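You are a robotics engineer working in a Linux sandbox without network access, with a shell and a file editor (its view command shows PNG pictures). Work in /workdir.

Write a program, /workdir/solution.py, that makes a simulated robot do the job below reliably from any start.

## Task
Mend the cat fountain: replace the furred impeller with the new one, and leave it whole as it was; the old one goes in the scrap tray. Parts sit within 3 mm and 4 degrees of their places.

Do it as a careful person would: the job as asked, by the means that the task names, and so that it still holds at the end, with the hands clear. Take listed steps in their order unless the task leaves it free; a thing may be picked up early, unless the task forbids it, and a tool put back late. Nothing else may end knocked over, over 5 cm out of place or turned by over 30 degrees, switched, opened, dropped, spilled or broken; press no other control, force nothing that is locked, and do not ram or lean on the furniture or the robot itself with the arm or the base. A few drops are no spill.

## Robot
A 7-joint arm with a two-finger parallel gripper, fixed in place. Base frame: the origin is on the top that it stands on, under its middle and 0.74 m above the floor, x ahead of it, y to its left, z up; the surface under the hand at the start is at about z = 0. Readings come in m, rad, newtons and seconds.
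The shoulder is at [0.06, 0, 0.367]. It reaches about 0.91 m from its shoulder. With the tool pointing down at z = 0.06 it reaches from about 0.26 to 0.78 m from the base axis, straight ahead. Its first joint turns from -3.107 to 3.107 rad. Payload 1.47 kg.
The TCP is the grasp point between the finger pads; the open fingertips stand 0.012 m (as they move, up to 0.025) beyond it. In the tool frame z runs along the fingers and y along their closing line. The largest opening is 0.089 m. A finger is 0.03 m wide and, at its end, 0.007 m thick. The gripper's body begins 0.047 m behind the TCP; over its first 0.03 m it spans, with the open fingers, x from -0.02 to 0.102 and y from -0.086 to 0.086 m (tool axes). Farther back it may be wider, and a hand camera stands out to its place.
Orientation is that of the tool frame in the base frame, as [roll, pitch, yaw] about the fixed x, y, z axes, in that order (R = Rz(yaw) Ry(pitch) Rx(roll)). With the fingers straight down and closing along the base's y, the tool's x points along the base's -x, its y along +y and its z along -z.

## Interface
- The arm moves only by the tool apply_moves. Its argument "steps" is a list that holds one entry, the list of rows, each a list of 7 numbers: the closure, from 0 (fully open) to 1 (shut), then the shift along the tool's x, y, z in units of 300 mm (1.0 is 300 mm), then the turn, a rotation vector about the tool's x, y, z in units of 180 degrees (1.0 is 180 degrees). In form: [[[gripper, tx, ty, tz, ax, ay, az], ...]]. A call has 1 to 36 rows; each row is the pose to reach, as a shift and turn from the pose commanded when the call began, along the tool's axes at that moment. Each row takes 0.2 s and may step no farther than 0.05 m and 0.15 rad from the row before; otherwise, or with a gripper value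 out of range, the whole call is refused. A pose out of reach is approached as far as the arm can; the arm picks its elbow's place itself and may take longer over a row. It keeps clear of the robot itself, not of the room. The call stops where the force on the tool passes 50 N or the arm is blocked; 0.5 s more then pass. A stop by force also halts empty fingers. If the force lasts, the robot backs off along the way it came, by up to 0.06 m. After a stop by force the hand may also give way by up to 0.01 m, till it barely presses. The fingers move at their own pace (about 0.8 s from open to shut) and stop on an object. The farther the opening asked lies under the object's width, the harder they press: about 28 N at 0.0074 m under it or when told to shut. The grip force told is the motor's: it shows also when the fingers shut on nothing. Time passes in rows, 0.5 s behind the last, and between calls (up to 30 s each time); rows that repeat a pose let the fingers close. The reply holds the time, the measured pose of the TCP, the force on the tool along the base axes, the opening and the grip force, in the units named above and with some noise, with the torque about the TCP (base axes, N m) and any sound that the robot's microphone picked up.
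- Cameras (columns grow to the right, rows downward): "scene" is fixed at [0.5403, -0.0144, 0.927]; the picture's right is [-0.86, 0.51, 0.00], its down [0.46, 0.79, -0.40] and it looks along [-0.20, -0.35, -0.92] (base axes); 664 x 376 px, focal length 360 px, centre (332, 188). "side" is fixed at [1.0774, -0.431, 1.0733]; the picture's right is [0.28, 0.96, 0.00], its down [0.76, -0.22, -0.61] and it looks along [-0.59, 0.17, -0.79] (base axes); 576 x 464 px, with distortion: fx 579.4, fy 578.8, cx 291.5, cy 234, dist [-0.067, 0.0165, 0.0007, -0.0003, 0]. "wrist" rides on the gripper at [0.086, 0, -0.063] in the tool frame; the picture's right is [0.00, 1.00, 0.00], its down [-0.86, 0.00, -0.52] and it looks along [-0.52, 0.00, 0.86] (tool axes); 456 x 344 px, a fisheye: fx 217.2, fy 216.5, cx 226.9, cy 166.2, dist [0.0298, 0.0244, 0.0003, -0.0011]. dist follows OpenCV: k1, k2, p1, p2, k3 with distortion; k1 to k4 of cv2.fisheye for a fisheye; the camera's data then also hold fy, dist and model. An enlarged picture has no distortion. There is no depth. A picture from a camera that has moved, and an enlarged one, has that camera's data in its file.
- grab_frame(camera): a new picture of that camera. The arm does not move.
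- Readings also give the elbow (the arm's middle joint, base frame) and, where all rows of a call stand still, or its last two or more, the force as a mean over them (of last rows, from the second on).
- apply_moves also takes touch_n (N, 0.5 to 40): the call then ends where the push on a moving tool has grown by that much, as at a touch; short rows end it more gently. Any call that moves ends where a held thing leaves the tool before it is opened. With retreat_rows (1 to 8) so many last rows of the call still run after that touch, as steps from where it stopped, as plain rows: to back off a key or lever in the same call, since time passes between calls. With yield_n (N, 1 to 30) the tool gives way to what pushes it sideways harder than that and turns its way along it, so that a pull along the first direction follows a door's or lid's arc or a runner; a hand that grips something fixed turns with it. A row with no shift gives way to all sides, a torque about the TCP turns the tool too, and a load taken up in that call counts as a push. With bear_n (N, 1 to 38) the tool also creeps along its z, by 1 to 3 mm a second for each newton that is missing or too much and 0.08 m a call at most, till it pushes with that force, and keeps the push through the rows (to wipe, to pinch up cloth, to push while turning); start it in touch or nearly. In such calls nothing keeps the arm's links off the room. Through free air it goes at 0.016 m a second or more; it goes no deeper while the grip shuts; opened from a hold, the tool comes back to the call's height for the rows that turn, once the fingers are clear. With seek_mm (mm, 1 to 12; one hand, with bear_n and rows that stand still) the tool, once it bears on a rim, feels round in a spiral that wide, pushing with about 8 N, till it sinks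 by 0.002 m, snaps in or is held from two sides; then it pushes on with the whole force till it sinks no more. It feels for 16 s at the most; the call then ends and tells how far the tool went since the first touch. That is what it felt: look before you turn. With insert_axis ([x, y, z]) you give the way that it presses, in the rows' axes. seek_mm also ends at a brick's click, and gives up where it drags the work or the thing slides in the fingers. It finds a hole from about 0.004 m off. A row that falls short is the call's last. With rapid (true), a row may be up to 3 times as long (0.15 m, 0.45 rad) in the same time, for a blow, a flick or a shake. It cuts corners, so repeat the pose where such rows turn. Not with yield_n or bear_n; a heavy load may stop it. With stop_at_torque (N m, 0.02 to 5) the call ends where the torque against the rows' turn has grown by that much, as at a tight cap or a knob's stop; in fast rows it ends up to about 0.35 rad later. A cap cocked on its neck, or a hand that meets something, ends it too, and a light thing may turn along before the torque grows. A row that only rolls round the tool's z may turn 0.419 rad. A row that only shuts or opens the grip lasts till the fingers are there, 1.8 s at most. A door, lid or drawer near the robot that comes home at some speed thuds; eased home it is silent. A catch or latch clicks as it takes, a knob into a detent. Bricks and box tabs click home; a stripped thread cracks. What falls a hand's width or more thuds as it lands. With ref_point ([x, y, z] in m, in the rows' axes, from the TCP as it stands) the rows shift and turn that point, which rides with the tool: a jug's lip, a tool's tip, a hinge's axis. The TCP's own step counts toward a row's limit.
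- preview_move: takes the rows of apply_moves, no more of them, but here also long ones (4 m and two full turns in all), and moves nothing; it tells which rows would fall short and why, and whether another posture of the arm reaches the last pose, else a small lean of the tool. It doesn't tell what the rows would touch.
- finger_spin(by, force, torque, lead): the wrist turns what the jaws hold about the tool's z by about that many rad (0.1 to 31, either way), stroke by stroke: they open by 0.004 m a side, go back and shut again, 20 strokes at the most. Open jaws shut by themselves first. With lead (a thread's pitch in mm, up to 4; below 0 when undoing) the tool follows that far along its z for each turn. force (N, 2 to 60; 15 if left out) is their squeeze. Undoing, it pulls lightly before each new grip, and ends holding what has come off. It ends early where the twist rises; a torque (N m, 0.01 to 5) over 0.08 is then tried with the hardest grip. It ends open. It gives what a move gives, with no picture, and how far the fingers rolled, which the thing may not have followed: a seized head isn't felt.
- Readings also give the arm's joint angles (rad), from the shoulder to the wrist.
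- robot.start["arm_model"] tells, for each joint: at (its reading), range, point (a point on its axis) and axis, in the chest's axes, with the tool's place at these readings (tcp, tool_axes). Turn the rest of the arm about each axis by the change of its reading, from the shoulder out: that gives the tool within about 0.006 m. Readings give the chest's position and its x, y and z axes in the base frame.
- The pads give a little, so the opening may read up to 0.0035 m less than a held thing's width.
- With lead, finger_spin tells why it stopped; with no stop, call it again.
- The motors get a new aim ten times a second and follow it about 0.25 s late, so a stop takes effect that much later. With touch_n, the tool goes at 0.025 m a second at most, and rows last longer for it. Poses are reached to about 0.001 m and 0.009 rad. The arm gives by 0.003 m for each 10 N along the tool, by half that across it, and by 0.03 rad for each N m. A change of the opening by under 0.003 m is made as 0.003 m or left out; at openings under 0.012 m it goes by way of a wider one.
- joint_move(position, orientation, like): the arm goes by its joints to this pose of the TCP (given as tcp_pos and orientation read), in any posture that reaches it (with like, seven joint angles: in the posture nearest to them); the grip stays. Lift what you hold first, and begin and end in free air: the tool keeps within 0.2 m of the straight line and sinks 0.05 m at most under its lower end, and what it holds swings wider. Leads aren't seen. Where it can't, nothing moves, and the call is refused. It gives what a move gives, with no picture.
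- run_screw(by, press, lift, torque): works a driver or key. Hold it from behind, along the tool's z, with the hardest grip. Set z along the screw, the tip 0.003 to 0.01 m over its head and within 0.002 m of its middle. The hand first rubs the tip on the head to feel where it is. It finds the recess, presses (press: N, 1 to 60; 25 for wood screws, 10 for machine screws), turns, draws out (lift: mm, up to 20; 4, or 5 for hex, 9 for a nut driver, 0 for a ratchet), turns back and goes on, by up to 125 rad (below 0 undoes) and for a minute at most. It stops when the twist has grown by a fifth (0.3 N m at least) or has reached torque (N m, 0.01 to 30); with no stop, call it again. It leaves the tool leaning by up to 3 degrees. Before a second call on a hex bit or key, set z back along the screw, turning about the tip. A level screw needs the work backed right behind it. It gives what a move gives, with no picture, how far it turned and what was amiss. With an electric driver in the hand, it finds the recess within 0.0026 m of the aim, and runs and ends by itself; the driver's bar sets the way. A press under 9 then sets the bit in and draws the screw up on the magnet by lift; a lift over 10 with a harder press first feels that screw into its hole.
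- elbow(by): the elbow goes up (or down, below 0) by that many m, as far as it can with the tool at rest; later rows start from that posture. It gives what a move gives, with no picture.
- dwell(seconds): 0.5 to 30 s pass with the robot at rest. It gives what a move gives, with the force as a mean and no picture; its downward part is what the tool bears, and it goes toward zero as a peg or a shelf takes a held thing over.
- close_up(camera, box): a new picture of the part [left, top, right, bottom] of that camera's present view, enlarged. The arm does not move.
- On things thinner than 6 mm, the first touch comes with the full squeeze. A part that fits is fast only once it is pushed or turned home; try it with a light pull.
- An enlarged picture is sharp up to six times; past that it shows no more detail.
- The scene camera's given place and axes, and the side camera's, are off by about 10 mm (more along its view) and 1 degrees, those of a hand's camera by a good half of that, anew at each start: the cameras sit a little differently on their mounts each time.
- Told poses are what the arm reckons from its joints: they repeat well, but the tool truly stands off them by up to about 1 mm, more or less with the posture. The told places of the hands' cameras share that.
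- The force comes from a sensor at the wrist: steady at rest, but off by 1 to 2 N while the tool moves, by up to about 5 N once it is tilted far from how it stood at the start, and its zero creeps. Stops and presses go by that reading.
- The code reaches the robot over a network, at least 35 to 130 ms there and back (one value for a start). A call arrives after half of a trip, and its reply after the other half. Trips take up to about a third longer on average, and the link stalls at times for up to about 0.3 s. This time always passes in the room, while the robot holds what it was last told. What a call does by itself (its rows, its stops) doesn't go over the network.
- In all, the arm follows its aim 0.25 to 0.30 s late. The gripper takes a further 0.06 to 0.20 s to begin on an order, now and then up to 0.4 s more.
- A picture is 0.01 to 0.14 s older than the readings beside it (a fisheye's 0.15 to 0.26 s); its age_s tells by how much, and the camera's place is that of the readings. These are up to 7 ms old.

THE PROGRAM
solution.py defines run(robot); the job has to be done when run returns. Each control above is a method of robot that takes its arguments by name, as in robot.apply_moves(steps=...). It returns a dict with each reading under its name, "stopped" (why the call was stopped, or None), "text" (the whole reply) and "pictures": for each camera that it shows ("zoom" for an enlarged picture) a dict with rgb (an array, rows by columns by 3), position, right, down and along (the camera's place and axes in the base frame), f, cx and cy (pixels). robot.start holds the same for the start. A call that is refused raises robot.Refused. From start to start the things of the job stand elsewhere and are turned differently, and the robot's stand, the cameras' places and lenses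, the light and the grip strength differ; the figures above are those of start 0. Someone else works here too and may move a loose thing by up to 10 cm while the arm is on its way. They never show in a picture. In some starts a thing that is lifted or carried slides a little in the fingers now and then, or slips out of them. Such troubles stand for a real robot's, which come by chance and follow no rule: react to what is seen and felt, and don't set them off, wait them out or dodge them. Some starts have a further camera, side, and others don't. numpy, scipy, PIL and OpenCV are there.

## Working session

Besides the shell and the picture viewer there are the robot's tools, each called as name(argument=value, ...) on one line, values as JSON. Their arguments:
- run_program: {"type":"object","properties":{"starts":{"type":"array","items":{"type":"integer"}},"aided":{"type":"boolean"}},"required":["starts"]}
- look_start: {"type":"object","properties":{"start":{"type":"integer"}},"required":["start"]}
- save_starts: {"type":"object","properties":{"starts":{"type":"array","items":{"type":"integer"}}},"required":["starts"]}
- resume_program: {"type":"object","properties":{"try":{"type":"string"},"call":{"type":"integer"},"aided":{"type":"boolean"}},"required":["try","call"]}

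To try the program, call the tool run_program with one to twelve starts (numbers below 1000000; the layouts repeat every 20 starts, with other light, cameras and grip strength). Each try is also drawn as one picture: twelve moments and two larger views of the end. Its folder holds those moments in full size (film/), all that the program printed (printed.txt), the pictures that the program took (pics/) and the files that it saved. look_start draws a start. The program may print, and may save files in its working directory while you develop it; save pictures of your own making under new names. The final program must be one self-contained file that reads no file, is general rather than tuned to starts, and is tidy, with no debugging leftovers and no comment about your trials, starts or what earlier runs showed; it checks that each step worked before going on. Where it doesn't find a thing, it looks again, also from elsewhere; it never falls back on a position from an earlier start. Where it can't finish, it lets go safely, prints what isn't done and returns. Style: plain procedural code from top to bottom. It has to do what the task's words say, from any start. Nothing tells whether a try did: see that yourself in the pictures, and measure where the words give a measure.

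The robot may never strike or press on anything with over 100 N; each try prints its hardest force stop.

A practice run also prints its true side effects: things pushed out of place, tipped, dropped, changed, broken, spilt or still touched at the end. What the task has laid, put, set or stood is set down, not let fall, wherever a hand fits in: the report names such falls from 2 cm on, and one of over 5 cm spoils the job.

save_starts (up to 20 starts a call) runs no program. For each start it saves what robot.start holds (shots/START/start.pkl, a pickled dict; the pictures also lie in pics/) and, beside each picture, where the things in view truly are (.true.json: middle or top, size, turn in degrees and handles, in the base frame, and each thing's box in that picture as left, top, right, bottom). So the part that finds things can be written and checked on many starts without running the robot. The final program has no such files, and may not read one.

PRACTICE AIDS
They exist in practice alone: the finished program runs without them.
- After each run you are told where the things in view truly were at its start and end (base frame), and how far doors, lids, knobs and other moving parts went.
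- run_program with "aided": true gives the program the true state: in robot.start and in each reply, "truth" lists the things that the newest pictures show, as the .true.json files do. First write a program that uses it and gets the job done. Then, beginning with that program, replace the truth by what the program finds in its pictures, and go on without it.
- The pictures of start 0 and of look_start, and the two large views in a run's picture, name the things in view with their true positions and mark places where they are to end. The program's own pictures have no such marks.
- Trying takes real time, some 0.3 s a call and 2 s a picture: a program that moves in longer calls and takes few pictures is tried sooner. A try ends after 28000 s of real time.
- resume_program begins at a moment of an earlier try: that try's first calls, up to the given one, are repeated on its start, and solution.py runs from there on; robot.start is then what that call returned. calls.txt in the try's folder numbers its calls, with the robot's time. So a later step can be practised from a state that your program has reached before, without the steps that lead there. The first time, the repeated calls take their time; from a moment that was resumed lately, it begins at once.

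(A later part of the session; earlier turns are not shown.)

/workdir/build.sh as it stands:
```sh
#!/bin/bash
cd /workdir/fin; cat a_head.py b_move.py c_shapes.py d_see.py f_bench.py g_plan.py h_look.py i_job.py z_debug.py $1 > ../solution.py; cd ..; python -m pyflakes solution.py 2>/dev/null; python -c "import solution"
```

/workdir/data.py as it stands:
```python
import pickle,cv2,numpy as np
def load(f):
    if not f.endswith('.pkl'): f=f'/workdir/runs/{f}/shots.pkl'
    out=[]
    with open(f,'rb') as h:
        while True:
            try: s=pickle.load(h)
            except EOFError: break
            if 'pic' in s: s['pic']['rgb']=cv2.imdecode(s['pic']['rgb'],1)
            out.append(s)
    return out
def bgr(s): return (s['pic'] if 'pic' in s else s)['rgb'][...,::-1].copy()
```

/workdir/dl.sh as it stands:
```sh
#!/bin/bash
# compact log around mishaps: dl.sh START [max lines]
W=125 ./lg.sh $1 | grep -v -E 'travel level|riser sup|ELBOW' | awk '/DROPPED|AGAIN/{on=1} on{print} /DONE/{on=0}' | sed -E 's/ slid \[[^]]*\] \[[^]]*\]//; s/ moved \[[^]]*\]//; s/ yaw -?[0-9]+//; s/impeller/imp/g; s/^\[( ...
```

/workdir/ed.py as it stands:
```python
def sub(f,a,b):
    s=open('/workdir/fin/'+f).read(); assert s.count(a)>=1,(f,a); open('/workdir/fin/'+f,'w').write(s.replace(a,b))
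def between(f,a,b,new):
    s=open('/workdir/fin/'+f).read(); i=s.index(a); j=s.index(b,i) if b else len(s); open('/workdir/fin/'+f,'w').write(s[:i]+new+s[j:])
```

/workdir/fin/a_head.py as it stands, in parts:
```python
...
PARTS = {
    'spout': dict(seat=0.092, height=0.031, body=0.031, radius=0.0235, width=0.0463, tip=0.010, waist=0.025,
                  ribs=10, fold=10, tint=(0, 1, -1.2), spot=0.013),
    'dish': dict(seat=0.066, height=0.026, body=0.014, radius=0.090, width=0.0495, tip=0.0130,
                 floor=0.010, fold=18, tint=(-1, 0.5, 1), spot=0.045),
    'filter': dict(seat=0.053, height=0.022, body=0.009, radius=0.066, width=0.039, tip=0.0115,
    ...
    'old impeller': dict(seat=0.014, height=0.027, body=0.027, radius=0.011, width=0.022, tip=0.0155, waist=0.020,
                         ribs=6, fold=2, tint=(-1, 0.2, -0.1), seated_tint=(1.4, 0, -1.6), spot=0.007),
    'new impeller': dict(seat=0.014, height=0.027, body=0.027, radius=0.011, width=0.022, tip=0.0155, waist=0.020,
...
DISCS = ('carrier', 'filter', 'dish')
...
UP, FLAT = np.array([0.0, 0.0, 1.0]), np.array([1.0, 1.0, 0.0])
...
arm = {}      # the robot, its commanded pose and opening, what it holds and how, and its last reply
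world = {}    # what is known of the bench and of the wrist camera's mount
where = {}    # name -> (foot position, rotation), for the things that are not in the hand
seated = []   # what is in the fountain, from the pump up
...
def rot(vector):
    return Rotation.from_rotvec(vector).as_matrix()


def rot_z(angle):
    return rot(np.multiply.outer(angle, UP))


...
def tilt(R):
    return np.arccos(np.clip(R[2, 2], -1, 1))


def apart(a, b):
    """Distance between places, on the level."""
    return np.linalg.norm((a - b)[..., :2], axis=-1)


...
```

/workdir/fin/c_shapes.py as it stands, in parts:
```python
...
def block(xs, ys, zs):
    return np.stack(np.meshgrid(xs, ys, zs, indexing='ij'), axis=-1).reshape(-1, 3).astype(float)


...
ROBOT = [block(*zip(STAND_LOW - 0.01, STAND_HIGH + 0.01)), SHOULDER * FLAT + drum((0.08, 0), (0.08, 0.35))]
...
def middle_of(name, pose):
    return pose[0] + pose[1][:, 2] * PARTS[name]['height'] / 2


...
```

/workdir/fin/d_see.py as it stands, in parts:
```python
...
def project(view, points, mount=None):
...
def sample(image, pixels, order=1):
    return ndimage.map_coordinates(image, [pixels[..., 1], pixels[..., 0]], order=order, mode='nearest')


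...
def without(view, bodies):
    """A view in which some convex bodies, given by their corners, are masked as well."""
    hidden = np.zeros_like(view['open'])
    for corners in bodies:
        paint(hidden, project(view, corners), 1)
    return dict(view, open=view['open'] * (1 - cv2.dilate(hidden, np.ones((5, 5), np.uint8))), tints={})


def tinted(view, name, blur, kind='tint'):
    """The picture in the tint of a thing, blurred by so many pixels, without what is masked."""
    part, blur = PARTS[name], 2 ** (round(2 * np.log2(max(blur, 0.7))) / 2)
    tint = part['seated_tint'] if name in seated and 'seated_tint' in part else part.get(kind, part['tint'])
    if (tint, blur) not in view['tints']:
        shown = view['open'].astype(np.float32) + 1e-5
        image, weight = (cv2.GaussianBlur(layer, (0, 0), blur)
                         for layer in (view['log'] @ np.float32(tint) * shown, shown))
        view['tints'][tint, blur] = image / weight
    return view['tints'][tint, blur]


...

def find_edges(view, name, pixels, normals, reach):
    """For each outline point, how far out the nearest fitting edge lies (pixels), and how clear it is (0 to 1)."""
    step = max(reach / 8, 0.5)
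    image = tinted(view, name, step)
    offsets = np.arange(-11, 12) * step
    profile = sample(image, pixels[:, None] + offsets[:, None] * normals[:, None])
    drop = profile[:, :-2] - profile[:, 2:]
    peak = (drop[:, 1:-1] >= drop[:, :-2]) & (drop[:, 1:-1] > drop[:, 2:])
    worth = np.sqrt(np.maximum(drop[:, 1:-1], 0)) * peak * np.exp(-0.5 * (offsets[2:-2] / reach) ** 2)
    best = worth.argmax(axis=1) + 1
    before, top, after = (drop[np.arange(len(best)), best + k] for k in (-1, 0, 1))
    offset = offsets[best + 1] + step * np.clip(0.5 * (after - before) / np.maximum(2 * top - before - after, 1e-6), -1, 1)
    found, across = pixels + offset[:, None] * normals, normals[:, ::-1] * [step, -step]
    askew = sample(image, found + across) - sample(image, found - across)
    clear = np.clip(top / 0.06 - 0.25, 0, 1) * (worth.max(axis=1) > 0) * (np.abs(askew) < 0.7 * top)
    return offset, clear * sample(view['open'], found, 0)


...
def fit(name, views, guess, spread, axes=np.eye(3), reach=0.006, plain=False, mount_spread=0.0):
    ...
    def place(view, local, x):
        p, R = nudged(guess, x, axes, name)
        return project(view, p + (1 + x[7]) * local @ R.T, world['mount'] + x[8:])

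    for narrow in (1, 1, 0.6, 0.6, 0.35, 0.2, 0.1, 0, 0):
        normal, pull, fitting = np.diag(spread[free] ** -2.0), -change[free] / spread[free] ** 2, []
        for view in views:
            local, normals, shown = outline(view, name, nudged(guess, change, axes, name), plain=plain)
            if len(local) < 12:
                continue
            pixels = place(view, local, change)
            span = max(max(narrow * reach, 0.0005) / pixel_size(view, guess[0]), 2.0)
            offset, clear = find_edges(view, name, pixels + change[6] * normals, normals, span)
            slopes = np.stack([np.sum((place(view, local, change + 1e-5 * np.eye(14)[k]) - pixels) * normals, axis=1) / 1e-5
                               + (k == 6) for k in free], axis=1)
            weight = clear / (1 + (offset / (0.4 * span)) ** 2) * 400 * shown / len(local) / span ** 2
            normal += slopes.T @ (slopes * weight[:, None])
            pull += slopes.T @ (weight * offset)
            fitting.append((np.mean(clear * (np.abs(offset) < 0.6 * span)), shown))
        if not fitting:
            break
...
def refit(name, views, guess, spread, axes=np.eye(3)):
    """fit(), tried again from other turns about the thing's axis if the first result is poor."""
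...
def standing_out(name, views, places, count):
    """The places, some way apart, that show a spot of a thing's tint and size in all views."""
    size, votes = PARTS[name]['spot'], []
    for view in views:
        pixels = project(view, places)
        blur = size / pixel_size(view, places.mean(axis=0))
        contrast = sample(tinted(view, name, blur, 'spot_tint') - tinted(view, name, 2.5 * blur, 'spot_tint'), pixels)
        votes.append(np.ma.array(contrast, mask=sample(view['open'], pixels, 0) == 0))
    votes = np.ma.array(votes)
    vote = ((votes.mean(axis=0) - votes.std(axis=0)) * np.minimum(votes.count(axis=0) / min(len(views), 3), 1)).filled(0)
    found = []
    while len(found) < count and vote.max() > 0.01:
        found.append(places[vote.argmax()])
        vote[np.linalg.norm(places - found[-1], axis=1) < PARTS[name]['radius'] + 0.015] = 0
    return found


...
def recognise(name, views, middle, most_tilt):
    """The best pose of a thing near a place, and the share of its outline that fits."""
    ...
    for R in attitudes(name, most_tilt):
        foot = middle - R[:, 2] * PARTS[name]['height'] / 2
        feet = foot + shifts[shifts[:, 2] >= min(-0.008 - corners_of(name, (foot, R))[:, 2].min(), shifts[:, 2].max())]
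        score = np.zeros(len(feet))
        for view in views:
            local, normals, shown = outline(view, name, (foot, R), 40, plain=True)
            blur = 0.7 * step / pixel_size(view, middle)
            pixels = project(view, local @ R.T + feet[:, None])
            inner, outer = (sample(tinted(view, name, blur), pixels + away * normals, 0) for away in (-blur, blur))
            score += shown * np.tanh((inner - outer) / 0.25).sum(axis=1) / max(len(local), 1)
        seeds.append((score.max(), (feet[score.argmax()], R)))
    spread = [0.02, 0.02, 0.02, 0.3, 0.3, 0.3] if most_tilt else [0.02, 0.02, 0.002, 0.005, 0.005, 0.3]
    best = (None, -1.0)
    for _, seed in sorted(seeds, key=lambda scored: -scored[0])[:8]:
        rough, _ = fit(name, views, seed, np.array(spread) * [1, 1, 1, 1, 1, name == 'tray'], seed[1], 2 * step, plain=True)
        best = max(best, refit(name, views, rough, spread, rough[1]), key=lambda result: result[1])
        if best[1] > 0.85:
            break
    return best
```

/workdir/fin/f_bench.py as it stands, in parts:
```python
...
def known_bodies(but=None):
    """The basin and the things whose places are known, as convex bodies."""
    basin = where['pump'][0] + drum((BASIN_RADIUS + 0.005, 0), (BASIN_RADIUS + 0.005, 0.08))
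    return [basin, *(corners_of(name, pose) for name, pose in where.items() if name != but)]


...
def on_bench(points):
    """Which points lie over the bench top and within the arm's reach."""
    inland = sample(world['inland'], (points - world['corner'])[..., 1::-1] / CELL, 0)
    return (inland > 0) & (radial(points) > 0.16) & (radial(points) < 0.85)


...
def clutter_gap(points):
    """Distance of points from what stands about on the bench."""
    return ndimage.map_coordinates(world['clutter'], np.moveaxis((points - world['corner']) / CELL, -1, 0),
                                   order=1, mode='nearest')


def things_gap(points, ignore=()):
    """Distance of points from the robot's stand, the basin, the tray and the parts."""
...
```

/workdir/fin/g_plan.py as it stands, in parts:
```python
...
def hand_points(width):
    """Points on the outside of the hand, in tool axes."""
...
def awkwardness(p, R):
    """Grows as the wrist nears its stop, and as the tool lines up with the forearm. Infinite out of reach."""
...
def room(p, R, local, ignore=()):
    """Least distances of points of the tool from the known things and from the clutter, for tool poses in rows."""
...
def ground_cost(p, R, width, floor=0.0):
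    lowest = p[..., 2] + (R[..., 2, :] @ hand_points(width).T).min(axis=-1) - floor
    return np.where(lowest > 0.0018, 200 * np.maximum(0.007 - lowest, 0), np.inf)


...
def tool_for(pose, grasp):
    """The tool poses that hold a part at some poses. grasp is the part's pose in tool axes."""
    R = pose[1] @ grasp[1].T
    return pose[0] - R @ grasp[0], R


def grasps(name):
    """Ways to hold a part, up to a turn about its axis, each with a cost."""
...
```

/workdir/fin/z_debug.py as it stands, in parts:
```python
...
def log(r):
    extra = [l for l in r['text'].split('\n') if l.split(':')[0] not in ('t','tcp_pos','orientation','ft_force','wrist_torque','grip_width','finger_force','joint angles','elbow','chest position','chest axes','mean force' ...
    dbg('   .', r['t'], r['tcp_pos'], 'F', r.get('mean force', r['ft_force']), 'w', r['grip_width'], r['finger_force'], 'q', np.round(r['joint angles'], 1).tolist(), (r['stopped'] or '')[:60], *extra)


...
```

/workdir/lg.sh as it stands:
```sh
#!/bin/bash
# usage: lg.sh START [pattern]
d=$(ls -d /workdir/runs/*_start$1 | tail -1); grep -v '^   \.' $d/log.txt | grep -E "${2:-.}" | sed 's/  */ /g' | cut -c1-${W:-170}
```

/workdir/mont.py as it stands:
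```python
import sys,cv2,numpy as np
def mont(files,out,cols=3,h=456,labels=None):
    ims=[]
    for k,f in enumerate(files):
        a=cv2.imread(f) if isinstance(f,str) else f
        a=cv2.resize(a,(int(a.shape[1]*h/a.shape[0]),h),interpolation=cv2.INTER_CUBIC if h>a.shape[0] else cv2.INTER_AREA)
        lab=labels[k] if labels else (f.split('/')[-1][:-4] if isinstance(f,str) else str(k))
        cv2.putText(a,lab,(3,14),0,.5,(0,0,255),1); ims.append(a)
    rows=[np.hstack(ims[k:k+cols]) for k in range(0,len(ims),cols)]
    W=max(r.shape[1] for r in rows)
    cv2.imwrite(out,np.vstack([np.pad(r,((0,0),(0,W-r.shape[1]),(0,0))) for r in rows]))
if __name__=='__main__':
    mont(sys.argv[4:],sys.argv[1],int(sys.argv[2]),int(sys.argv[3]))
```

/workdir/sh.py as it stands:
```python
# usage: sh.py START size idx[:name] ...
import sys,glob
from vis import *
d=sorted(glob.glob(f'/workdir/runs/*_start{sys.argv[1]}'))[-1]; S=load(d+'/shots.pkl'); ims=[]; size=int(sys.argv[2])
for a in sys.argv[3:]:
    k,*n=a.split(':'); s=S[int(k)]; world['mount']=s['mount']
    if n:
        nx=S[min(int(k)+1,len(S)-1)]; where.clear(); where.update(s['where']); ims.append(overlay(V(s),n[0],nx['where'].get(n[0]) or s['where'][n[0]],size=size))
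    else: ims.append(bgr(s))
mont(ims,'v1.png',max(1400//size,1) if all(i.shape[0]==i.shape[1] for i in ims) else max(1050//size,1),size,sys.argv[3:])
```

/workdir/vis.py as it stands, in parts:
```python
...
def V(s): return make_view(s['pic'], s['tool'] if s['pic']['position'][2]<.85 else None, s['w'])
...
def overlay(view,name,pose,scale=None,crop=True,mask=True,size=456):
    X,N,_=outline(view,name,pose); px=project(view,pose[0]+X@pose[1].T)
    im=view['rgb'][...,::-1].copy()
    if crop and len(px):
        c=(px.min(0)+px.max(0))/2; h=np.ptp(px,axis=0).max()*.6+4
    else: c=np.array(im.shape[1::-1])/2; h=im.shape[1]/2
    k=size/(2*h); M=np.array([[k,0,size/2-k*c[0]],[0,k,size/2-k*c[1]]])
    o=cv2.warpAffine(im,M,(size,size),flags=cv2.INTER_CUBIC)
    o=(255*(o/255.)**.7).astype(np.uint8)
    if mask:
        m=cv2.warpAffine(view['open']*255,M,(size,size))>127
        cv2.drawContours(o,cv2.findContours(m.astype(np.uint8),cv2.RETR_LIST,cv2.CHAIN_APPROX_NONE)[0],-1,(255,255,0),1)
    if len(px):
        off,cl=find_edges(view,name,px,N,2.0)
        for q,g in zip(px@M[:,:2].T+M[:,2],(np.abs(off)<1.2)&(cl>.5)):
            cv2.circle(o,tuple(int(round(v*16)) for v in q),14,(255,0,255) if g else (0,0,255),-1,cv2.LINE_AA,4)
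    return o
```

```bash
cd /workdir && cat > t_srch.py <<'E'
import os,sys,glob; os.environ['VIS']='a_head c_shapes d_see f_bench'
from vis import *
def get(start,idx):
    d=sorted(glob.glob(f'/workdir/runs/021_start{start}'))[-1]; S=load(d+'/shots.pkl'); world.update(pickle.load(open(d+'/world.pkl','rb')))
    s=S[idx[0]]; where.clear(); where.update(s['where']); world['mount']=s['mount']; seated[:]=['pump']
    return S,[V(S[i]) for i in idx]
if __name__=='__main__':
  for start,idx,name in [(208,(46,47),'old impeller'),(208,range(72,78),'old impeller'),(204,(42,43),'old impeller'),(204,range(52,58),'old impeller')]:
    S,views=get(start,list(idx)); part=PARTS[name]; tr=np.array(S[idx[-1]]['truth'][name]['centre']); last=middle_of(name,where[name])
    print(start,idx,tr,S[idx[-1]]['truth'][name].get('tilt'),[np.round(sample(v['log'][...,c],project(v,tr[None]))[0],2) for v in views[:2] for c in range(3)])
    places=patch_=block(*[last[k]+np.arange(-.25,.25,.005) for k in (0,1)],part['height']/2+np.arange(0,.1,.012)); places=places[on_bench(places)]
    for tint in [(-1,.2,-.1),(0,-.3,-.3),(.5,0,-1),(.3,.3,-1),(1,0,-1.4),(0,1,-1.4)]:
      part['spot_tint']=tint
      for filt in (0,1):
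        P=places[(clutter_gap(places)>0)&(things_gap(places,[name])>.003)] if filt else places
        sp=standing_out(name,[without(v,[*ROBOT,world['leaflet']]) for v in views],P,4)
        print('   ',tint,filt,[int(1000*np.linalg.norm(p-tr)) for p in sp])
E
python t_srch.py; ./dl.sh 201 60 | grep -A14 'DROPPED old'
```

```text
208 (46, 47) [ 0.034 -0.287  0.011] 90 [np.float32(3.92), np.float32(3.71), np.float32(3.34), np.float32(4.2), np.float32(4.01), np.float32(3.79)]
    (-1, 0.2, -0.1) 0 [201, 199, 206, 119]
    (-1, 0.2, -0.1) 1 [126, 7, 322, 333]
    (0, -0.3, -0.3) 0 [199, 201, 4, 191]
    (0, -0.3, -0.3) 1 [4, 29, 295, 126]
    (0.5, 0, -1) 0 [4, 101, 59, 214]
    (0.5, 0, -1) 1 [4, 89, 62, 111]
    (0.3, 0.3, -1) 0 [4, 101, 214, 221]
    (0.3, 0.3, -1) 1 [4, 29, 89, 62]
    (1, 0, -1.4) 0 [101, 56, 81, 89]
    (1, 0, -1.4) 1 [89, 64, 58, 111]
    (0, 1, -1.4) 0 [4, 30, 214, 216]
    (0, 1, -1.4) 1 [4, 29, 102, 326]
208 range(72, 78) [ 0.034 -0.287  0.011] 90 [np.float32(4.25), np.float32(4.03), np.float32(3.73), np.float32(4.34), np.float32(4.15), np.float32(3.9)]
    (-1, 0.2, -0.1) 0 [294, 373, 294, 451]
    (-1, 0.2, -0.1) 1 [294, 374, 84, 119]
    (0, -0.3, -0.3) 0 [298, 86, 119, 373]
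    (0, -0.3, -0.3) 1 [294, 86, 119, 374]
    (0.5, 0, -1) 0 [86, 298, 119, 411]
    (0.5, 0, -1) 1 [86, 119, 294, 116]
    (0.3, 0.3, -1) 0 [86, 411, 298, 119]
    (0.3, 0.3, -1) 1 [86, 119, 301, 409]
    (1, 0, -1.4) 0 [411, 86, 408, 119]
    (1, 0, -1.4) 1 [409, 86, 119, 399]
    (0, 1, -1.4) 0 [411, 408, 451, 86]
    (0, 1, -1.4) 1 [409, 86, 119, 399]
204 (42, 43) [0.631 0.11  0.039] 0 [np.float32(4.2), np.float32(3.84), np.float32(3.31), np.float32(4.44), np.float32(4.15), np.float32(3.73)]
    (-1, 0.2, -0.1) 0 [188, 163, 136, 214]
    (-1, 0.2, -0.1) 1 [178, 154, 267, 243]
    (0, -0.3, -0.3) 0 [188, 163, 214, 138]
    (0, -0.3, -0.3) 1 [178, 154, 10, 134]
    (0.5, 0, -1) 0 [2, 26, 177, 205]
    (0.5, 0, -1) 1 [10, 178, 183, 149]
    (0.3, 0.3, -1) 0 [2, 26, 205, 177]
    (0.3, 0.3, -1) 1 [10, 130, 178, 25]
    (1, 0, -1.4) 0 [2, 177, 149, 26]
    (1, 0, -1.4) 1 [10, 183, 149, 101]
    (0, 1, -1.4) 0 [2, 26, 136, 130]
    (0, 1, -1.4) 1 [10, 130, 124, 25]
204 range(52, 58) [0.631 0.11  0.039] 0 [np.float32(4.48), np.float32(4.19), np.float32(3.8), np.float32(4.51), np.float32(4.25), np.float32(3.9)]
    (-1, 0.2, -0.1) 0 [203, 264, 209, 23]
    (-1, 0.2, -0.1) 1 [203, 34, 260, 168]
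    (0, -0.3, -0.3) 0 [168, 262, 203, 264]
    (0, -0.3, -0.3) 1 [168, 203, 182, 152]
    (0.5, 0, -1) 0 [179, 256, 157, 244]
    (0.5, 0, -1) 1 [179, 157, 182, 127]
    (0.3, 0.3, -1) 0 [179, 144, 127, 256]
    (0.3, 0.3, -1) 1 [179, 127, 157, 11]
    (1, 0, -1.4) 0 [179, 144, 256, 127]
    (1, 0, -1.4) 1 [179, 127, 157, 182]
    (0, 1, -1.4) 0 [144, 127, 11, 179]
    (0, 1, -1.4) 1 [127, 11, 179, 117]
[347 #48] DROPPED old imp [ 0.326 -0.286 0.134]
[348 #48] AGAIN old imp tray old imp
[368 #52] search old imp [ 0.446 -0.361 0.014] best 0.30 ERR [71.8 -40.9 -4.7] tilt 59/180
[378 #54] search old imp [ 0.376 -0.306 0.026] best 0.30 ERR [71.8 -40.9 -4.7] tilt 59/180
[388 #56] search old imp [ 0.436 -0.356 0.038] best 0.30 ERR [71.8 -40.9 -4.7] tilt 59/180
[399 #58] search old imp [ 0.366 -0.186 0.086] best 0.35 ERR [7.6 104.3 87.2] tilt 156/180
[427 #66] search old imp [ 0.441 -0.531 0.026] best 0.37 ERR [64.2 -232.8 4.8] tilt 10/180
[437 #68] search old imp [ 0.581 -0.531 0.014] best 0.62 ERR [204.3 -233.6 -4.5] tilt 1/180
[448 #70] search old imp [ 0.461 -0.351 0.026] best 0.62 ERR [204.3 -233.6 -4.5] tilt 1/180
[459 #72] search old imp [ 0.446 -0.521 0.05 ] best 0.62 ERR [204.3 -233.6 -4.5] tilt 1/180
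[459 #72] plan old imp tray cost 2.34 lean 0.20 [ 0.191 -0.221 0.004] tilt 0.0
[468 #73] confirm old imp sup 0.82 ERR [203.2 -233.9 -0.5] tilt 0/180
[471 #74] confirm old imp sup 0.79 ERR [203.1 -234.0 -0.5] tilt 0/180
[486 #75] in hand old imp sup 0.85 ERR [-188.2 78.7 43.3] tilt 0/180
[486 #75] confirm tray sup 0.82 ERR [0.3 1.6 0.1] tilt 0/0
```

```bash
cd /workdir && cat > t_inv.py <<'E'
from t_srch import *
import vis
ims=[]
for start,idx,name in [(206,(67,68),'new impeller'),(206,(85,86),'new impeller'),(206,(103,),'new impeller')]:
    S,views=get(start,idx); t=S[idx[-1]]['truth'][name]; c=np.array(t['centre']); print(t)
    R=rot([np.pi,0,0]); g=(c-R[:,2]*.0135,R)
    pose,sup=refit(name,views,g,[.02,.02,.02,.3,.3,.3],R); print(sup,tilt(pose[1]),(middle_of(name,pose)-c).round(4))
    ims+=[overlay(v,name,pose,size=280) for v in views]
    if len(idx)>1:
        around=block(*[c[k]+np.arange(-.02,.021,.002) for k in (0,1)],.014+np.arange(-12,13)*.003); sp=standing_out(name,views,around[around[:,2]>.004],1); print('spot',sp[0]-c)
        pose,sup=recognise(name,views,sp[0],np.pi); print(sup,tilt(pose[1]),(middle_of(name,pose)-c).round(4))
mont(ims,'v1.png',5,280,list('abcde'))
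E
python t_inv.py
```

```text
{'name': 'new impeller', 'centre': [0.535, -0.187, 0.014], 'size': [0.022, 0.022, 0.027], 'yaw': 109.0, 'tilt': 180, 'foot_top_z': [0.0, 0.027]}
0.765466034412384 3.1299304047200645 [0.0004 0.0002 0.0017]
spot [ 0.00000000e+00 -2.77555756e-17 -9.00000000e-03]
0.7692275047302246 3.129791733644699 [0.0004 0.0002 0.0017]
{'name': 'new impeller', 'centre': [0.535, -0.187, 0.014], 'size': [0.022, 0.022, 0.027], 'yaw': 109.0, 'tilt': 180, 'foot_top_z': [0.0, 0.027]}
0.7982222139835358 3.1326290431898363 [0.0003 0.0001 0.0015]
spot [ 0.    -0.002 -0.006]
0.44195836782455444 0.2026752411327267 [-0.0001 -0.0004 -0.0028]
{'name': 'new impeller', 'centre': [0.535, -0.187, 0.014], 'size': [0.022, 0.022, 0.027], 'yaw': 109.0, 'tilt': 180, 'foot_top_z': [0.0, 0.027]}
0.9148194789886475 3.1247503362282654 [0.0013 0.0009 0.0017]
```

View /workdir/v1.png

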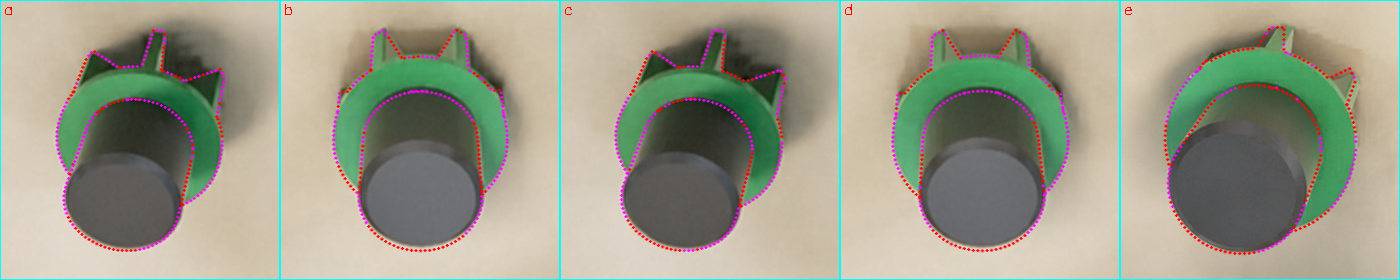

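```bash
cd /workdir && python - <<'E'
from ed import *
sub('d_see.py','''def tinted(view, name, blur, kind='tint'):
    """The picture in the tint of a thing, blurred by so many pixels, without what is masked."""
    part, blur = PARTS[name], 2 ** (round(2 * np.log2(max(blur, 0.7))) / 2)
    tint = part['seated_tint'] if name in seated and 'seated_tint' in part else part.get(kind, part['tint'])
''','''def tint_of(name, place):
    """The tint that makes the edges of a thing stand out at a place."""
    in_pump = 'pump' in where and apart(place, where['pump'][0]) < 0.02
    return PARTS[name].get('pump_tint' if in_pump else 'tint', PARTS[name]['tint'])


def tinted(view, tint, blur):
    """The picture in a tint, blurred by so many pixels, without what is masked."""
    blur = 2 ** (round(2 * np.log2(max(blur, 0.7))) / 2)
''')
sub('d_see.py','def find_edges(view, name, pixels, normals, reach):','def find_edges(view, tint, pixels, normals, reach):')
sub('d_see.py','image = tinted(view, name, step)','image = tinted(view, tint, step)')
sub('d_see.py','find_edges(view, name, pixels + change[6]','find_edges(view, tint_of(name, guess[0]), pixels + change[6]')
sub('d_see.py',"size, votes = PARTS[name]['spot'], []","size, tint, votes = PARTS[name]['spot'], PARTS[name].get('spot_tint', PARTS[name]['tint']), []")
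sub('d_see.py',"tinted(view, name, blur, 'spot_tint') - tinted(view, name, 2.5 * blur, 'spot_tint')","tinted(view, tint, blur) - tinted(view, tint, 2.5 * blur)")
sub('d_see.py',"""            inner, outer = (sample(tinted(view, name, blur), pixels + away * normals, 0) for away in (-blur, blur))""","""            image = tinted(view, tint_of(name, middle), blur)
            inner, outer = (sample(image, pixels + away * normals, 0) for away in (-blur, blur))""")
sub('a_head.py',"seated_tint=(1.4, 0, -1.6), spot=0.007),","pump_tint=(1.4, 0, -1.6),\n                         spot=0.007, spot_tint=(0.3, 0.3, -1)),")
sub('d_see.py',"    spread = [0.02, 0.02, 0.02, 0.3, 0.3, 0.3] if most_tilt","    if 'SEEDS' in world: print([(round(float(s), 2), round(float(tilt(p[1])), 1)) for s, p in sorted(seeds, key=lambda scored: -scored[0])[:16]])  #DEBUG\n    spread = [0.02, 0.02, 0.02, 0.3, 0.3, 0.3] if most_tilt")
E
sed -i 's/find_edges(view,name,px,N,2.0)/find_edges(view,tint_of(name,pose[0]),px,N,2.0)/' vis.py; sed -i 's/^ims=\[\]/ims=[]; world["SEEDS"]=1/' t_inv.py; python t_inv.py; cat ed.py
```

```text
{'name': 'new impeller', 'centre': [0.535, -0.187, 0.014], 'size': [0.022, 0.022, 0.027], 'yaw': 109.0, 'tilt': 180, 'foot_top_z': [0.0, 0.027]}
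0.765466034412384 3.1299304047200645 [0.0004 0.0002 0.0017]
spot [ 0.00000000e+00 -2.77555756e-17 -9.00000000e-03]
[(1.48, 0.4), (1.46, 0.4), (1.45, 0.4), (1.43, 0.0), (1.43, 0.8), (1.42, 0.4), (1.4, 0.8), (1.38, 2.7), (1.37, 0.8), (1.37, 0.4), (1.36, 0.8), (1.36, 0.4), (1.35, 0.8), (1.32, 0.4), (1.31, 3.1), (1.29, 1.2)]
0.7692275047302246 3.129791733644699 [0.0004 0.0002 0.0017]
{'name': 'new impeller', 'centre': [0.535, -0.187, 0.014], 'size': [0.022, 0.022, 0.027], 'yaw': 109.0, 'tilt': 180, 'foot_top_z': [0.0, 0.027]}
0.7982222139835358 3.1326290431898363 [0.0003 0.0001 0.0015]
spot [ 0.    -0.002 -0.006]
[(1.53, 0.4), (1.46, 0.4), (1.45, 0.4), (1.44, 0.0), (1.43, 0.8), (1.4, 0.4), (1.4, 0.8), (1.4, 0.8), (1.4, 0.4), (1.39, 0.8), (1.36, 0.4), (1.36, 0.8), (1.36, 0.8), (1.36, 2.7), (1.32, 3.1), (1.3, 0.4)]
0.44195836782455444 0.2026752411327267 [-0.0001 -0.0004 -0.0028]
{'name': 'new impeller', 'centre': [0.535, -0.187, 0.014], 'size': [0.022, 0.022, 0.027], 'yaw': 109.0, 'tilt': 180, 'foot_top_z': [0.0, 0.027]}
0.9148194789886475 3.1247503362282654 [0.0013 0.0009 0.0017]
def sub(f,a,b):
    s=open('/workdir/fin/'+f).read(); assert s.count(a)>=1,(f,a); open('/workdir/fin/'+f,'w').write(s.replace(a,b))
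def between(f,a,b,new):
    s=open('/workdir/fin/'+f).read(); i=s.index(a); j=s.index(b,i) if b else len(s); open('/workdir/fin/'+f,'w').write(s[:i]+new+s[j:])
```

```bash
cd /workdir && python - <<'E'
from ed import *
between('d_see.py',"    if 'SEEDS' in world","    spread = [0.02, 0.02, 0.02, 0.3","")
sub('d_see.py',"""    for _, seed in sorted(seeds, key=lambda scored: -scored[0])[:8]:
""","""    seeds = [seed for _, seed in sorted(seeds, key=lambda scored: -scored[0])]
    best_by_tilt = {round(tilt(seed[1]), 2): seed for seed in seeds[:5:-1]}
    for seed in [*seeds[:6], *best_by_tilt.values()]:
""")
E
time python t_inv.py | grep -v name; ./dl.sh 203 14; ./dl.sh 207 14
cat > t_bas.py <<'E'
import os,sys,glob; os.environ['VIS']='a_head c_shapes d_see f_bench g_plan'
from vis import *
import vis; vis.note=print
def get(start,idx,name):
    d=sorted(glob.glob(f'/workdir/runs/021_start{start}'))[-1]; S=load(d+'/shots.pkl'); world.update(pickle.load(open(d+'/world.pkl','rb')))
    s=S[idx]; where.clear(); where.update(s['where']); world['mount']=s['mount']; seated[:]=['pump']; arm['held']=None
    t=s['truth'][name]; c=np.array(t['centre']); print(t, c-where['pump'][0]); return S,c
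S,c=get(203,-1,'new impeller'); name='new impeller'
where[name]=(c*FLAT+.006*UP,np.eye(3)); foot,R=where[name]; spins=np.arange(60)*np.pi/30
for extra in (.02,.01):
  for cost,g in grasps(name):
    p,T=tool_for((foot,R@rot_z(spins)),g); w=.022+extra
    th=np.minimum(*(room(p+r*UP,T,hand_points(w),[name])[0] for r in (0,.06)))
    print(extra,round(tilt(-g[1]),2),th.max().round(4),ground_cost(p,T,w,.006).min(),np.isfinite(awkwardness(p,T)).mean())
E
python t_bas.py
```

```text
0.765466034412384 3.1299304047200645 [0.0004 0.0002 0.0017]
spot [ 0.00000000e+00 -2.77555756e-17 -9.00000000e-03]
0.7719402313232422 3.131886903179656 [0.0004 0.0002 0.0017]
0.7982222139835358 3.1326290431898363 [0.0003 0.0001 0.0015]
spot [ 0.    -0.002 -0.006]
0.7992339432239532 3.1330270851494455 [0.0003 0.0001 0.0015]
0.9148194789886475 3.1247503362282654 [0.0013 0.0009 0.0017]
[214 #28] DROPPED carrier [ 0.407 -0.321 0.164]
[216 #28] AGAIN carrier bench carrier
[229 #32] search carrier [ 0.405 -0.319 0.03 ] best 0.94 ERR [0.5 -0.9 0.2] tilt 39/38
[229 #32] plan carrier bench cost 2.96 lean 0.10 [ 0.326 -0.26 0.026] tilt 0.0
[234 #33] confirm carrier sup 0.97 ERR [-0.3 -0.8 -0.0] tilt 38/38
[239 #34] confirm carrier sup 0.96 ERR [-0.4 -0.4 -0.2] tilt 39/38
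[249 #35] in hand carrier sup 0.98 ERR [-0.4 -0.5 -0.3] tilt 0/0
[253 #35] SET carrier bench -0.0002
[256 #36] confirm carrier sup 0.97 ERR [0.1 -0.5 -0.0] tilt 0/0
[256 #36] DONE carrier bench ERR [0.1 -0.5 -0.0] tilt 0/0
[356 #47] DROPPED new imp [ 0.501 -0.429 0.136]
[357 #47] AGAIN new imp seat new imp
[370 #51] search new imp [ 0.583 -0.23 0.026] best 0.20 ERR [74.5 222.2 -11.5] tilt 64/0
[380 #53] search new imp [ 0.578 -0.25 0.05 ] best 0.20 ERR [74.5 222.2 -11.5] tilt 64/0
[97 #17] AGAIN spout bench the arm did not get through
[103 #18] in hand spout sup 1.00 ERR [-1.6 -1.2 -0.1] tilt 0/0
[108 #18] SET spout bench -0.0001
[135 #22] search spout [0.502 0.339 0.016] best 0.53 ERR [2.9 2.0 18.0] tilt 152/0
[147 #24] search spout [0.512 0.349 0.052] best 0.77 ERR [-0.3 0.1 1.6] tilt 5/0
[147 #24] DONE spout bench ERR [-0.6 1.4 -0.5] tilt 0/0
[205 #30] DROPPED filter [0.389 0.396 0.168]
[207 #30] AGAIN filter bench filter
[219 #34] search filter [0.389 0.396 0.03 ] best 0.23 ERR [-80.0 -21.6 17.4] tilt 92/0
[231 #36] search filter [0.159 0.471 0.107] best 0.23 ERR [-80.0 -21.6 17.4] tilt 92/0
[243 #38] search filter [0.139 0.491 0.023] best 0.23 ERR [-80.0 -21.6 17.4] tilt 92/0
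[257 #40] search filter [0.239 0.466 0.095] best 0.23 ERR [-80.0 -21.6 17.4] tilt 92/0
[270 #42] search filter [0.219 0.516 0.023] best 0.23 ERR [-80.0 -21.6 17.4] tilt 92/0
[302 #50] search filter [0.344 0.576 0.035] best 0.16 ERR [-193.8 136.8 57.9] tilt 33/0
{'name': 'new impeller', 'centre': [0.508, -0.429, 0.02], 'size': [0.022, 0.022, 0.027], 'yaw': -127.0, 'tilt': 0, 'foot_top_z': [0.006, 0.033]} [ 0.02523256 -0.04933178  0.02      ]
0.02 0.5 -0.0001 0.0 0.5
0.02 0.4 0.0023 0.0 0.6
0.02 0.3 0.0018 0.0 0.8
0.02 0.2 -0.0002 0.0 0.8
0.02 0.1 -0.003 0.0 0.8
0.02 0.0 -0.0032 0.0 0.8
0.02 0.1 -0.003 0.0 0.8
0.02 0.2 -0.0002 0.0 0.8
0.02 0.3 0.0018 0.0 0.8
0.02 0.4 0.0023 0.0 0.8
0.02 0.5 0.003 0.0 0.7
0.01 0.5 -0.0001 0.0 0.5
0.01 0.4 0.004 0.0 0.6
0.01 0.3 0.0035 0.0 0.8
0.01 0.2 0.0026 0.0 0.8
0.01 0.1 -0.0009 0.0 0.8
0.01 0.0 -0.0026 0.0 0.8
0.01 0.1 -0.0009 0.0 0.8
0.01 0.2 0.0026 0.0 0.8
0.01 0.3 0.0035 0.0 0.8
0.01 0.4 0.004 0.0 0.8
0.01 0.5 0.0046 0.0 0.7
real	0m11.037s
user	0m11.045s
sys	0m0.187s
```

```bash
cd /workdir && ./dl.sh 207 60 | tail -n +14 | head -34; python sh.py 207 340 31 32 33 34 43 44 45 48
```

```text
[302 #50] search filter [0.344 0.576 0.035] best 0.16 ERR [-193.8 136.8 57.9] tilt 33/0
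[314 #52] search filter [0.334 0.536 0.107] best 0.23 ERR [-210.4 46.2 -0.0] tilt 79/0
[327 #54] search filter [0.289 0.631 0.011] best 0.24 ERR [-178.0 136.0 58.1] tilt 20/0
[341 #56] search filter [0.269 0.551 0.011] best 0.26 ERR [-234.7 126.8 78.7] tilt 66/0
[371 #64] search filter [0.494 0.446 0.011] best 0.96 ERR [-0.3 -1.0 0.4] tilt 0/0
[371 #64] DONE filter bench ERR [-0.4 -1.0 0.0] tilt 0/0
[456 #75] DROPPED old imp [0.244 0.226 0.135]
[457 #75] AGAIN old imp tray old imp
[469 #79] search old imp [0.362 0.364 0.014] best 0.49 ERR [29.0 245.1 -12.2] tilt 43/90
[479 #81] search old imp [0.352 0.354 0.038] best 0.49 ERR [29.0 245.1 -12.2] tilt 43/90
[491 #83] search old imp [0.157 0.324 0.086] best 0.49 ERR [29.0 245.1 -12.2] tilt 43/90
[508 #85] search old imp [0.172 0.324 0.11 ] best 0.49 ERR [29.0 245.1 -12.2] tilt 43/90
```

View /workdir/v1.png

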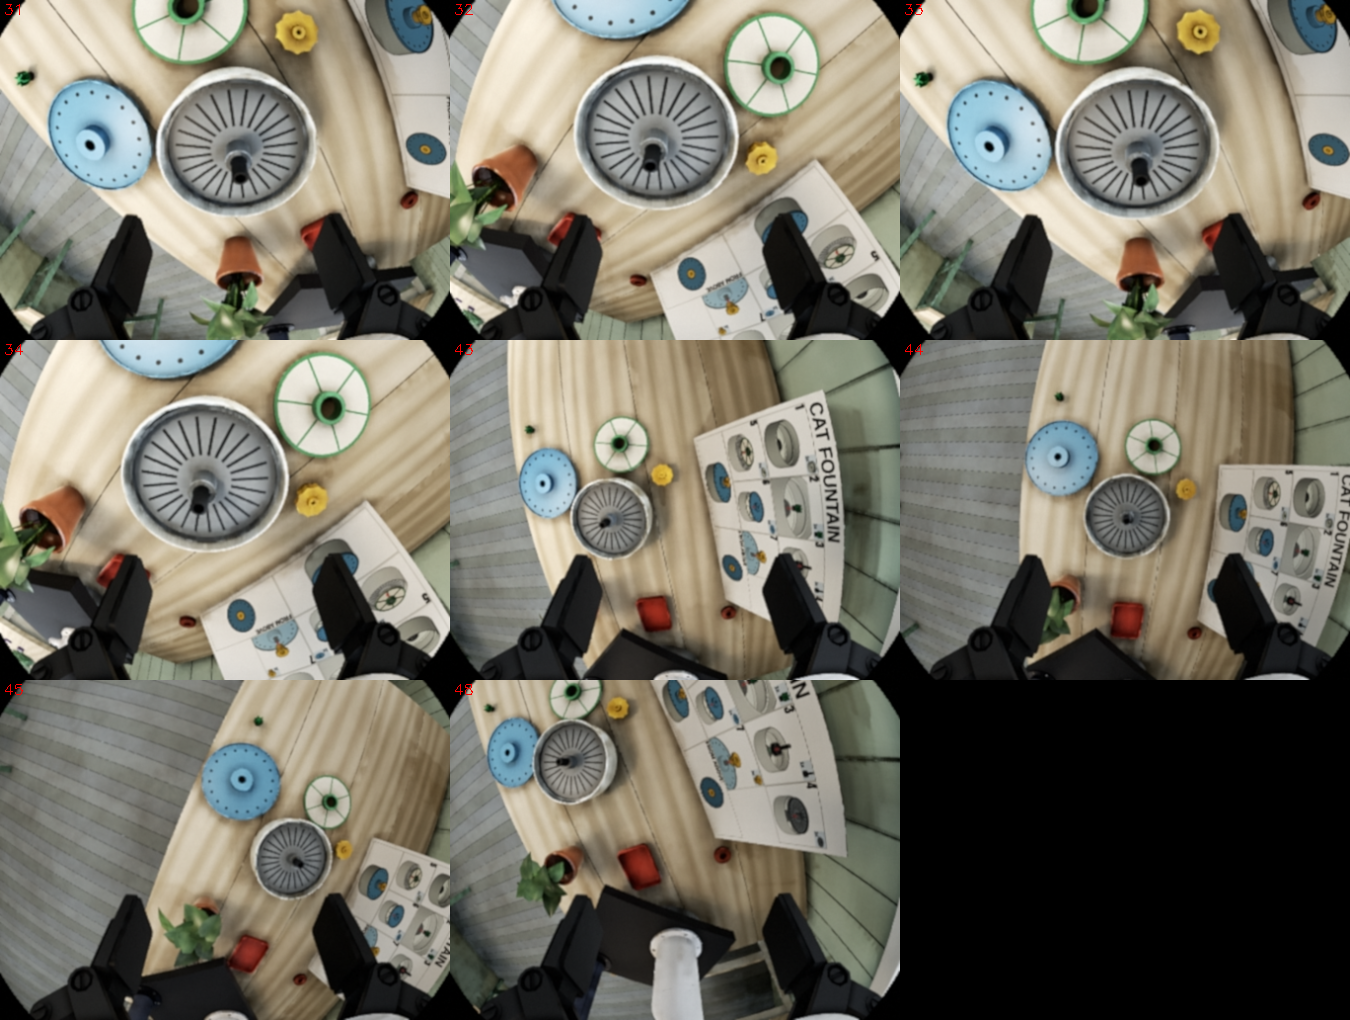

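```bash
cd /workdir && cat > t_disc.py <<'E'
import os,sys,glob,re; os.environ['VIS']='a_head c_shapes d_see f_bench'
from vis import *
def cases(pat='0[12][0189]_*'):
    for d in sorted(glob.glob('/workdir/runs/'+pat)):
        if not os.path.exists(d+'/world.pkl') or int(d.split('/')[-1][:3])<18: continue
        L=open(d+'/log.txt').read(); ev=[(int(m.group(1)),m.group(2)) for m in re.finditer(r'#(\d+)\] AGAIN .*? (?:bench|seat|tray) (filter|dish|carrier|spout|cover|old impeller|new impeller)\n',L)]
        if not ev: continue
        S=load(d+'/shots.pkl'); W=pickle.load(open(d+'/world.pkl','rb'))
        for k,name in ev:
            if k+4>=len(S) or S[k+1]['tag']!='wrist' or S[k+1]['held']: continue
            world.update(W); s=S[k+1]; where.clear(); where.update(s['where']); world['mount']=s['mount']; seated[:]=['pump']
            t=S[k+2]['truth'][name]
            if name not in S[k+1]['seen']+S[k+2]['seen']: continue
            yield d.split('/')[-1],k,name,[V(S[k+1]),V(S[k+2])],t
if __name__=='__main__':
  for tag,k,name,views,t in cases():
    part=PARTS[name]; tr=np.array(t['centre']); last=middle_of(name,where[name]); keep=dict(part)
    places=block(*[last[j]+np.arange(-.25,.25,.005) for j in (0,1)],part['height']/2+np.arange(0,.1,.012)); places=places[on_bench(places)]
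    out=[]
    opts={'filter':[((-1.2,.4,1),.035),((-1.2,1.2,-.2),.014),((-1.2,1.4,-.2),.014),((-1,1.4,-.4),.016)]}.get(name,[(part.get('spot_tint',part['tint']),part['spot'])])
    for tint,size in opts:
      part.update(spot_tint=tint,spot=size)
      for filt in (0,1):
        P=places[(clutter_gap(places)>.01)] if filt else places
        sp=standing_out(name,[without(v,[*ROBOT,world['leaflet'],*(known_bodies(name)[filt:] if name in DISCS else [])]) for v in views],P,4)
        ok=[i for i,p in enumerate(sp) if apart(p,tr)<(.035 if name in DISCS else .018) and (name in DISCS or abs(p[2]-tr[2])<.03)]
        out.append(str(ok[0]) if ok else '-')
    part.clear(); part.update(keep)
    print(tag,k,name,'tilt',t.get('tilt'),'z',tr[2],'moved %.2f'%apart(tr,last),' '.join(out))
E
python t_disc.py
```

```text
018_start112 42 new impeller tilt 180 z 0.02 moved 0.05 2 0
018_start115 53 filter tilt 0 z 0.037 moved 0.00 - - - - - - - -
020_start112 53 filter tilt 0 z 0.011 moved 0.00 1 1 1 0 1 0 1 0
021_start200 17 spout tilt 90 z 0.024 moved 0.02 0 0
021_start200 22 spout tilt 90 z 0.024 moved 0.00 0 0
021_start200 27 spout tilt 90 z 0.024 moved 0.00 0 0
021_start200 32 spout tilt 90 z 0.024 moved 0.00 0 0
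021_start200 40 spout tilt 63 z 0.019 moved 0.01 0 0
021_start200 71 new impeller tilt 0 z 0.028 moved 0.00 0 0
021_start200 80 cover tilt 0 z 0.045 moved 0.07 3 0
021_start201 23 dish tilt 29 z 0.051 moved 0.11 1 1
021_start201 48 old impeller tilt 180 z 0.014 moved 0.05 2 2
021_start201 77 new impeller tilt 0 z 0.018 moved 0.50 - -
021_start202 21 dish tilt 27 z 0.048 moved 0.13 - -
021_start202 33 filter tilt 0 z 0.064 moved 0.00 - - - - - - - -
021_start202 43 carrier tilt 34 z 0.065 moved 0.04 0 0
021_start202 51 carrier tilt 14 z 0.034 moved 0.00 1 -
021_start202 59 carrier tilt 14 z 0.034 moved 0.00 - -
021_start202 67 carrier tilt 14 z 0.034 moved 0.00 2 -
021_start202 75 carrier tilt 14 z 0.034 moved 0.00 - -
021_start202 83 carrier tilt 14 z 0.034 moved 0.00 - -
021_start202 91 carrier tilt 14 z 0.034 moved 0.00 - -
021_start202 99 carrier tilt 14 z 0.034 moved 0.00 2 -
021_start202 107 carrier tilt 14 z 0.034 moved 0.00 1 -
021_start202 115 carrier tilt 14 z 0.034 moved 0.00 2 -
021_start202 123 carrier tilt 14 z 0.034 moved 0.00 - -
021_start203 28 carrier tilt 38 z 0.07 moved 0.02 - 0
021_start203 47 new impeller tilt 0 z 0.02 moved 0.00 3 3
021_start204 20 dish tilt 0 z 0.013 moved 0.10 - 0
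021_start204 41 old impeller tilt 0 z 0.039 moved 0.00 0 0
021_start204 64 new impeller tilt 0 z 0.018 moved 0.50 - -
021_start204 91 carrier tilt 0 z 0.037 moved 0.01 1 1
021_start205 25 filter tilt 0 z 0.011 moved 0.12 2 - 0 0 0 0 0 0
021_start206 17 spout tilt 65 z 0.019 moved 0.11 0 0
021_start206 22 spout tilt 65 z 0.019 moved 0.00 0 0
021_start206 30 spout tilt 65 z 0.019 moved 0.02 0 0
021_start206 64 new impeller tilt 180 z 0.014 moved 0.06 0 0
021_start206 103 new impeller tilt 180 z 0.014 moved 0.00 2 0
021_start206 114 new impeller tilt 180 z 0.014 moved 0.00 0 0
021_start206 125 new impeller tilt 180 z 0.014 moved 0.00 2 0
021_start206 136 new impeller tilt 180 z 0.014 moved 0.00 1 0
021_start206 161 new impeller tilt 180 z 0.014 moved 0.00 1 0
021_start206 186 new impeller tilt 180 z 0.014 moved 0.00 2 0
021_start206 197 new impeller tilt 180 z 0.014 moved 0.00 2 0
021_start206 208 new impeller tilt 180 z 0.014 moved 0.00 3 0
021_start207 30 filter tilt 0 z 0.011 moved 0.14 - - 1 0 1 0 0 0
021_start207 75 old impeller tilt 90 z 0.011 moved 0.14 2 1
021_start208 23 dish tilt 24 z 0.087 moved 0.04 - 0
021_start208 45 old impeller tilt 90 z 0.011 moved 0.06 0 0
021_start208 61 old impeller tilt 90 z 0.011 moved 0.29 - -
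021_start208 88 new impeller tilt 0 z 0.018 moved 0.50 - -
021_start209 28 carrier tilt 9 z 0.027 moved 0.20 0 0
021_start209 53 new impeller tilt 90 z 0.017 moved 0.06 0 0
```

```bash
cd /workdir && for f in runs/0{15,16,17,18,20}_*/log.txt; do grep -H -E 'AGAIN' $f | head -2 | sed -E 's#runs/##; s#/log.txt:# #'; done | cut -c1-100; for s in 200 205 209; do echo == $s; ./dl.sh $s 100 | grep -E 'DROPPED|AGAIN|DONE|plan' | cut -c1-100 | head -24; done
```

```text
015_start21 [293.4 #50] AGAIN new impeller seat pump
015_start42 [127.3 #23] AGAIN dish bench the arm did not get through
015_start42 [128.4 #23] AGAIN dish bench the arm did not get through
015_start47 [242.1 #40] AGAIN new impeller seat new impeller
015_start47 [273.4 #47] AGAIN new impeller seat pump
016_start100 [203.7 #29] AGAIN carrier bench the arm did not get through
016_start100 [307.5 #48] AGAIN carrier bench the arm did not get through
016_start101 [120.0 #18] AGAIN spout bench the arm did not get through
016_start101 [187.9 #23] AGAIN spout bench the arm did not get through
018_start112 [315.9 #42] AGAIN new impeller seat new impeller
018_start115 [454.8 #53] AGAIN filter seat filter
020_start112 [401.0 #53] AGAIN filter seat filter
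020_start117 [299.5 #43] AGAIN new impeller seat pump
== 200
[125 #17] DROPPED spout [ 0.527 -0.446 0.165]
[126 #17] AGAIN spout bench spout
[143 #21] plan spout bench cost 22.09 lean 2.36 [ 0.555 -0.098 0.02 ] tilt 1.4
[157 #22] AGAIN spout bench spout
[171 #26] plan spout bench cost 21.97 lean 2.36 [ 0.555 -0.098 0.02 ] tilt 1.4
[183 #27] AGAIN spout bench spout
[198 #31] plan spout bench cost 22.05 lean 2.36 [ 0.555 -0.098 0.02 ] tilt 1.4
[210 #32] AGAIN spout bench spout
[225 #36] plan spout bench cost 22.01 lean 2.36 [ 0.555 -0.098 0.02 ] tilt 1.4
[272 #40] AGAIN spout bench spout
[292 #44] plan spout bench cost 6.02 lean 0.65 [ 0.555 -0.138 0. ] tilt 0.0
[337 #48] DONE spout bench ERR [-2.0 0.2 -0.5] tilt 0/0
[533 #71] DROPPED new imp [ 0.494 -0.319 0.135]
[534 #71] AGAIN new imp seat new imp
[546 #75] plan new imp seat cost 0.02 lean 0.00 [ 0.493 -0.318 0.014] tilt 0.0
[575 #79] DONE new imp seat ERR [-2.2 -0.3 -0.5] tilt 0/0
[579 #80] AGAIN cover seat cover
[649 #90] plan cover seat cost 0.80 lean 0.10 [ 0.493 -0.318 0.019] tilt 0.0
[689 #94] DONE cover seat ERR [-2.1 -0.7 -0.5] tilt 0/0
== 205
[151 #25] DROPPED filter [ 0.147 -0.507 0.167]
[153 #25] AGAIN filter bench filter
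[212 #35] DONE filter bench ERR [-0.9 1.3 -0.0] tilt 0/0
[235 #37] AGAIN carrier bench the arm did not get through
[240 #37] AGAIN carrier bench the arm did not get through
[245 #37] AGAIN carrier bench the arm did not get through
[250 #37] AGAIN carrier bench the arm did not get through
[256 #37] AGAIN carrier bench the arm did not get through
[261 #37] AGAIN carrier bench the arm did not get through
[267 #37] AGAIN carrier bench the arm did not get through
[273 #37] AGAIN carrier bench the arm did not get through
[278 #37] AGAIN carrier bench the arm did not get through
[284 #37] AGAIN carrier bench the arm did not get through
[290 #37] AGAIN carrier bench the arm did not get through
[296 #37] AGAIN carrier bench the arm did not get through
== 209
[210 #28] DROPPED carrier [ 0.324 -0.563 0.159]
[211 #28] AGAIN carrier bench carrier
[260 #38] plan carrier bench cost 4.91 lean 0.30 [ 0.244 -0.469 0.022] tilt 0.0
[302 #42] DONE carrier bench ERR [0.1 1.0 -0.1] tilt 0/0
[411 #53] DROPPED new imp [ 0.363 -0.558 0.135]
[412 #53] AGAIN new imp seat new imp
[428 #57] plan new imp bench cost 17.56 lean 1.96 [ 0.364 -0.409 0.008] tilt 1.4
[440 #58] plan new imp bench cost 17.35 lean 1.96 [ 0.364 -0.409 0.008] tilt 1.4
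[477 #62] plan new imp seat cost 7.74 lean 0.39 [ 0.363 -0.609 0.014] tilt 0.0
[511 #64] AGAIN new imp seat the arm did not get through
[586 #74] plan new imp seat cost 6.23 lean 0.39 [ 0.363 -0.609 0.014] tilt 0.0
[639 #78] DONE new imp seat ERR [0.8 0.3 -0.5] tilt 0/0grep: runs/017_*/log.txt: No such file or directory
```

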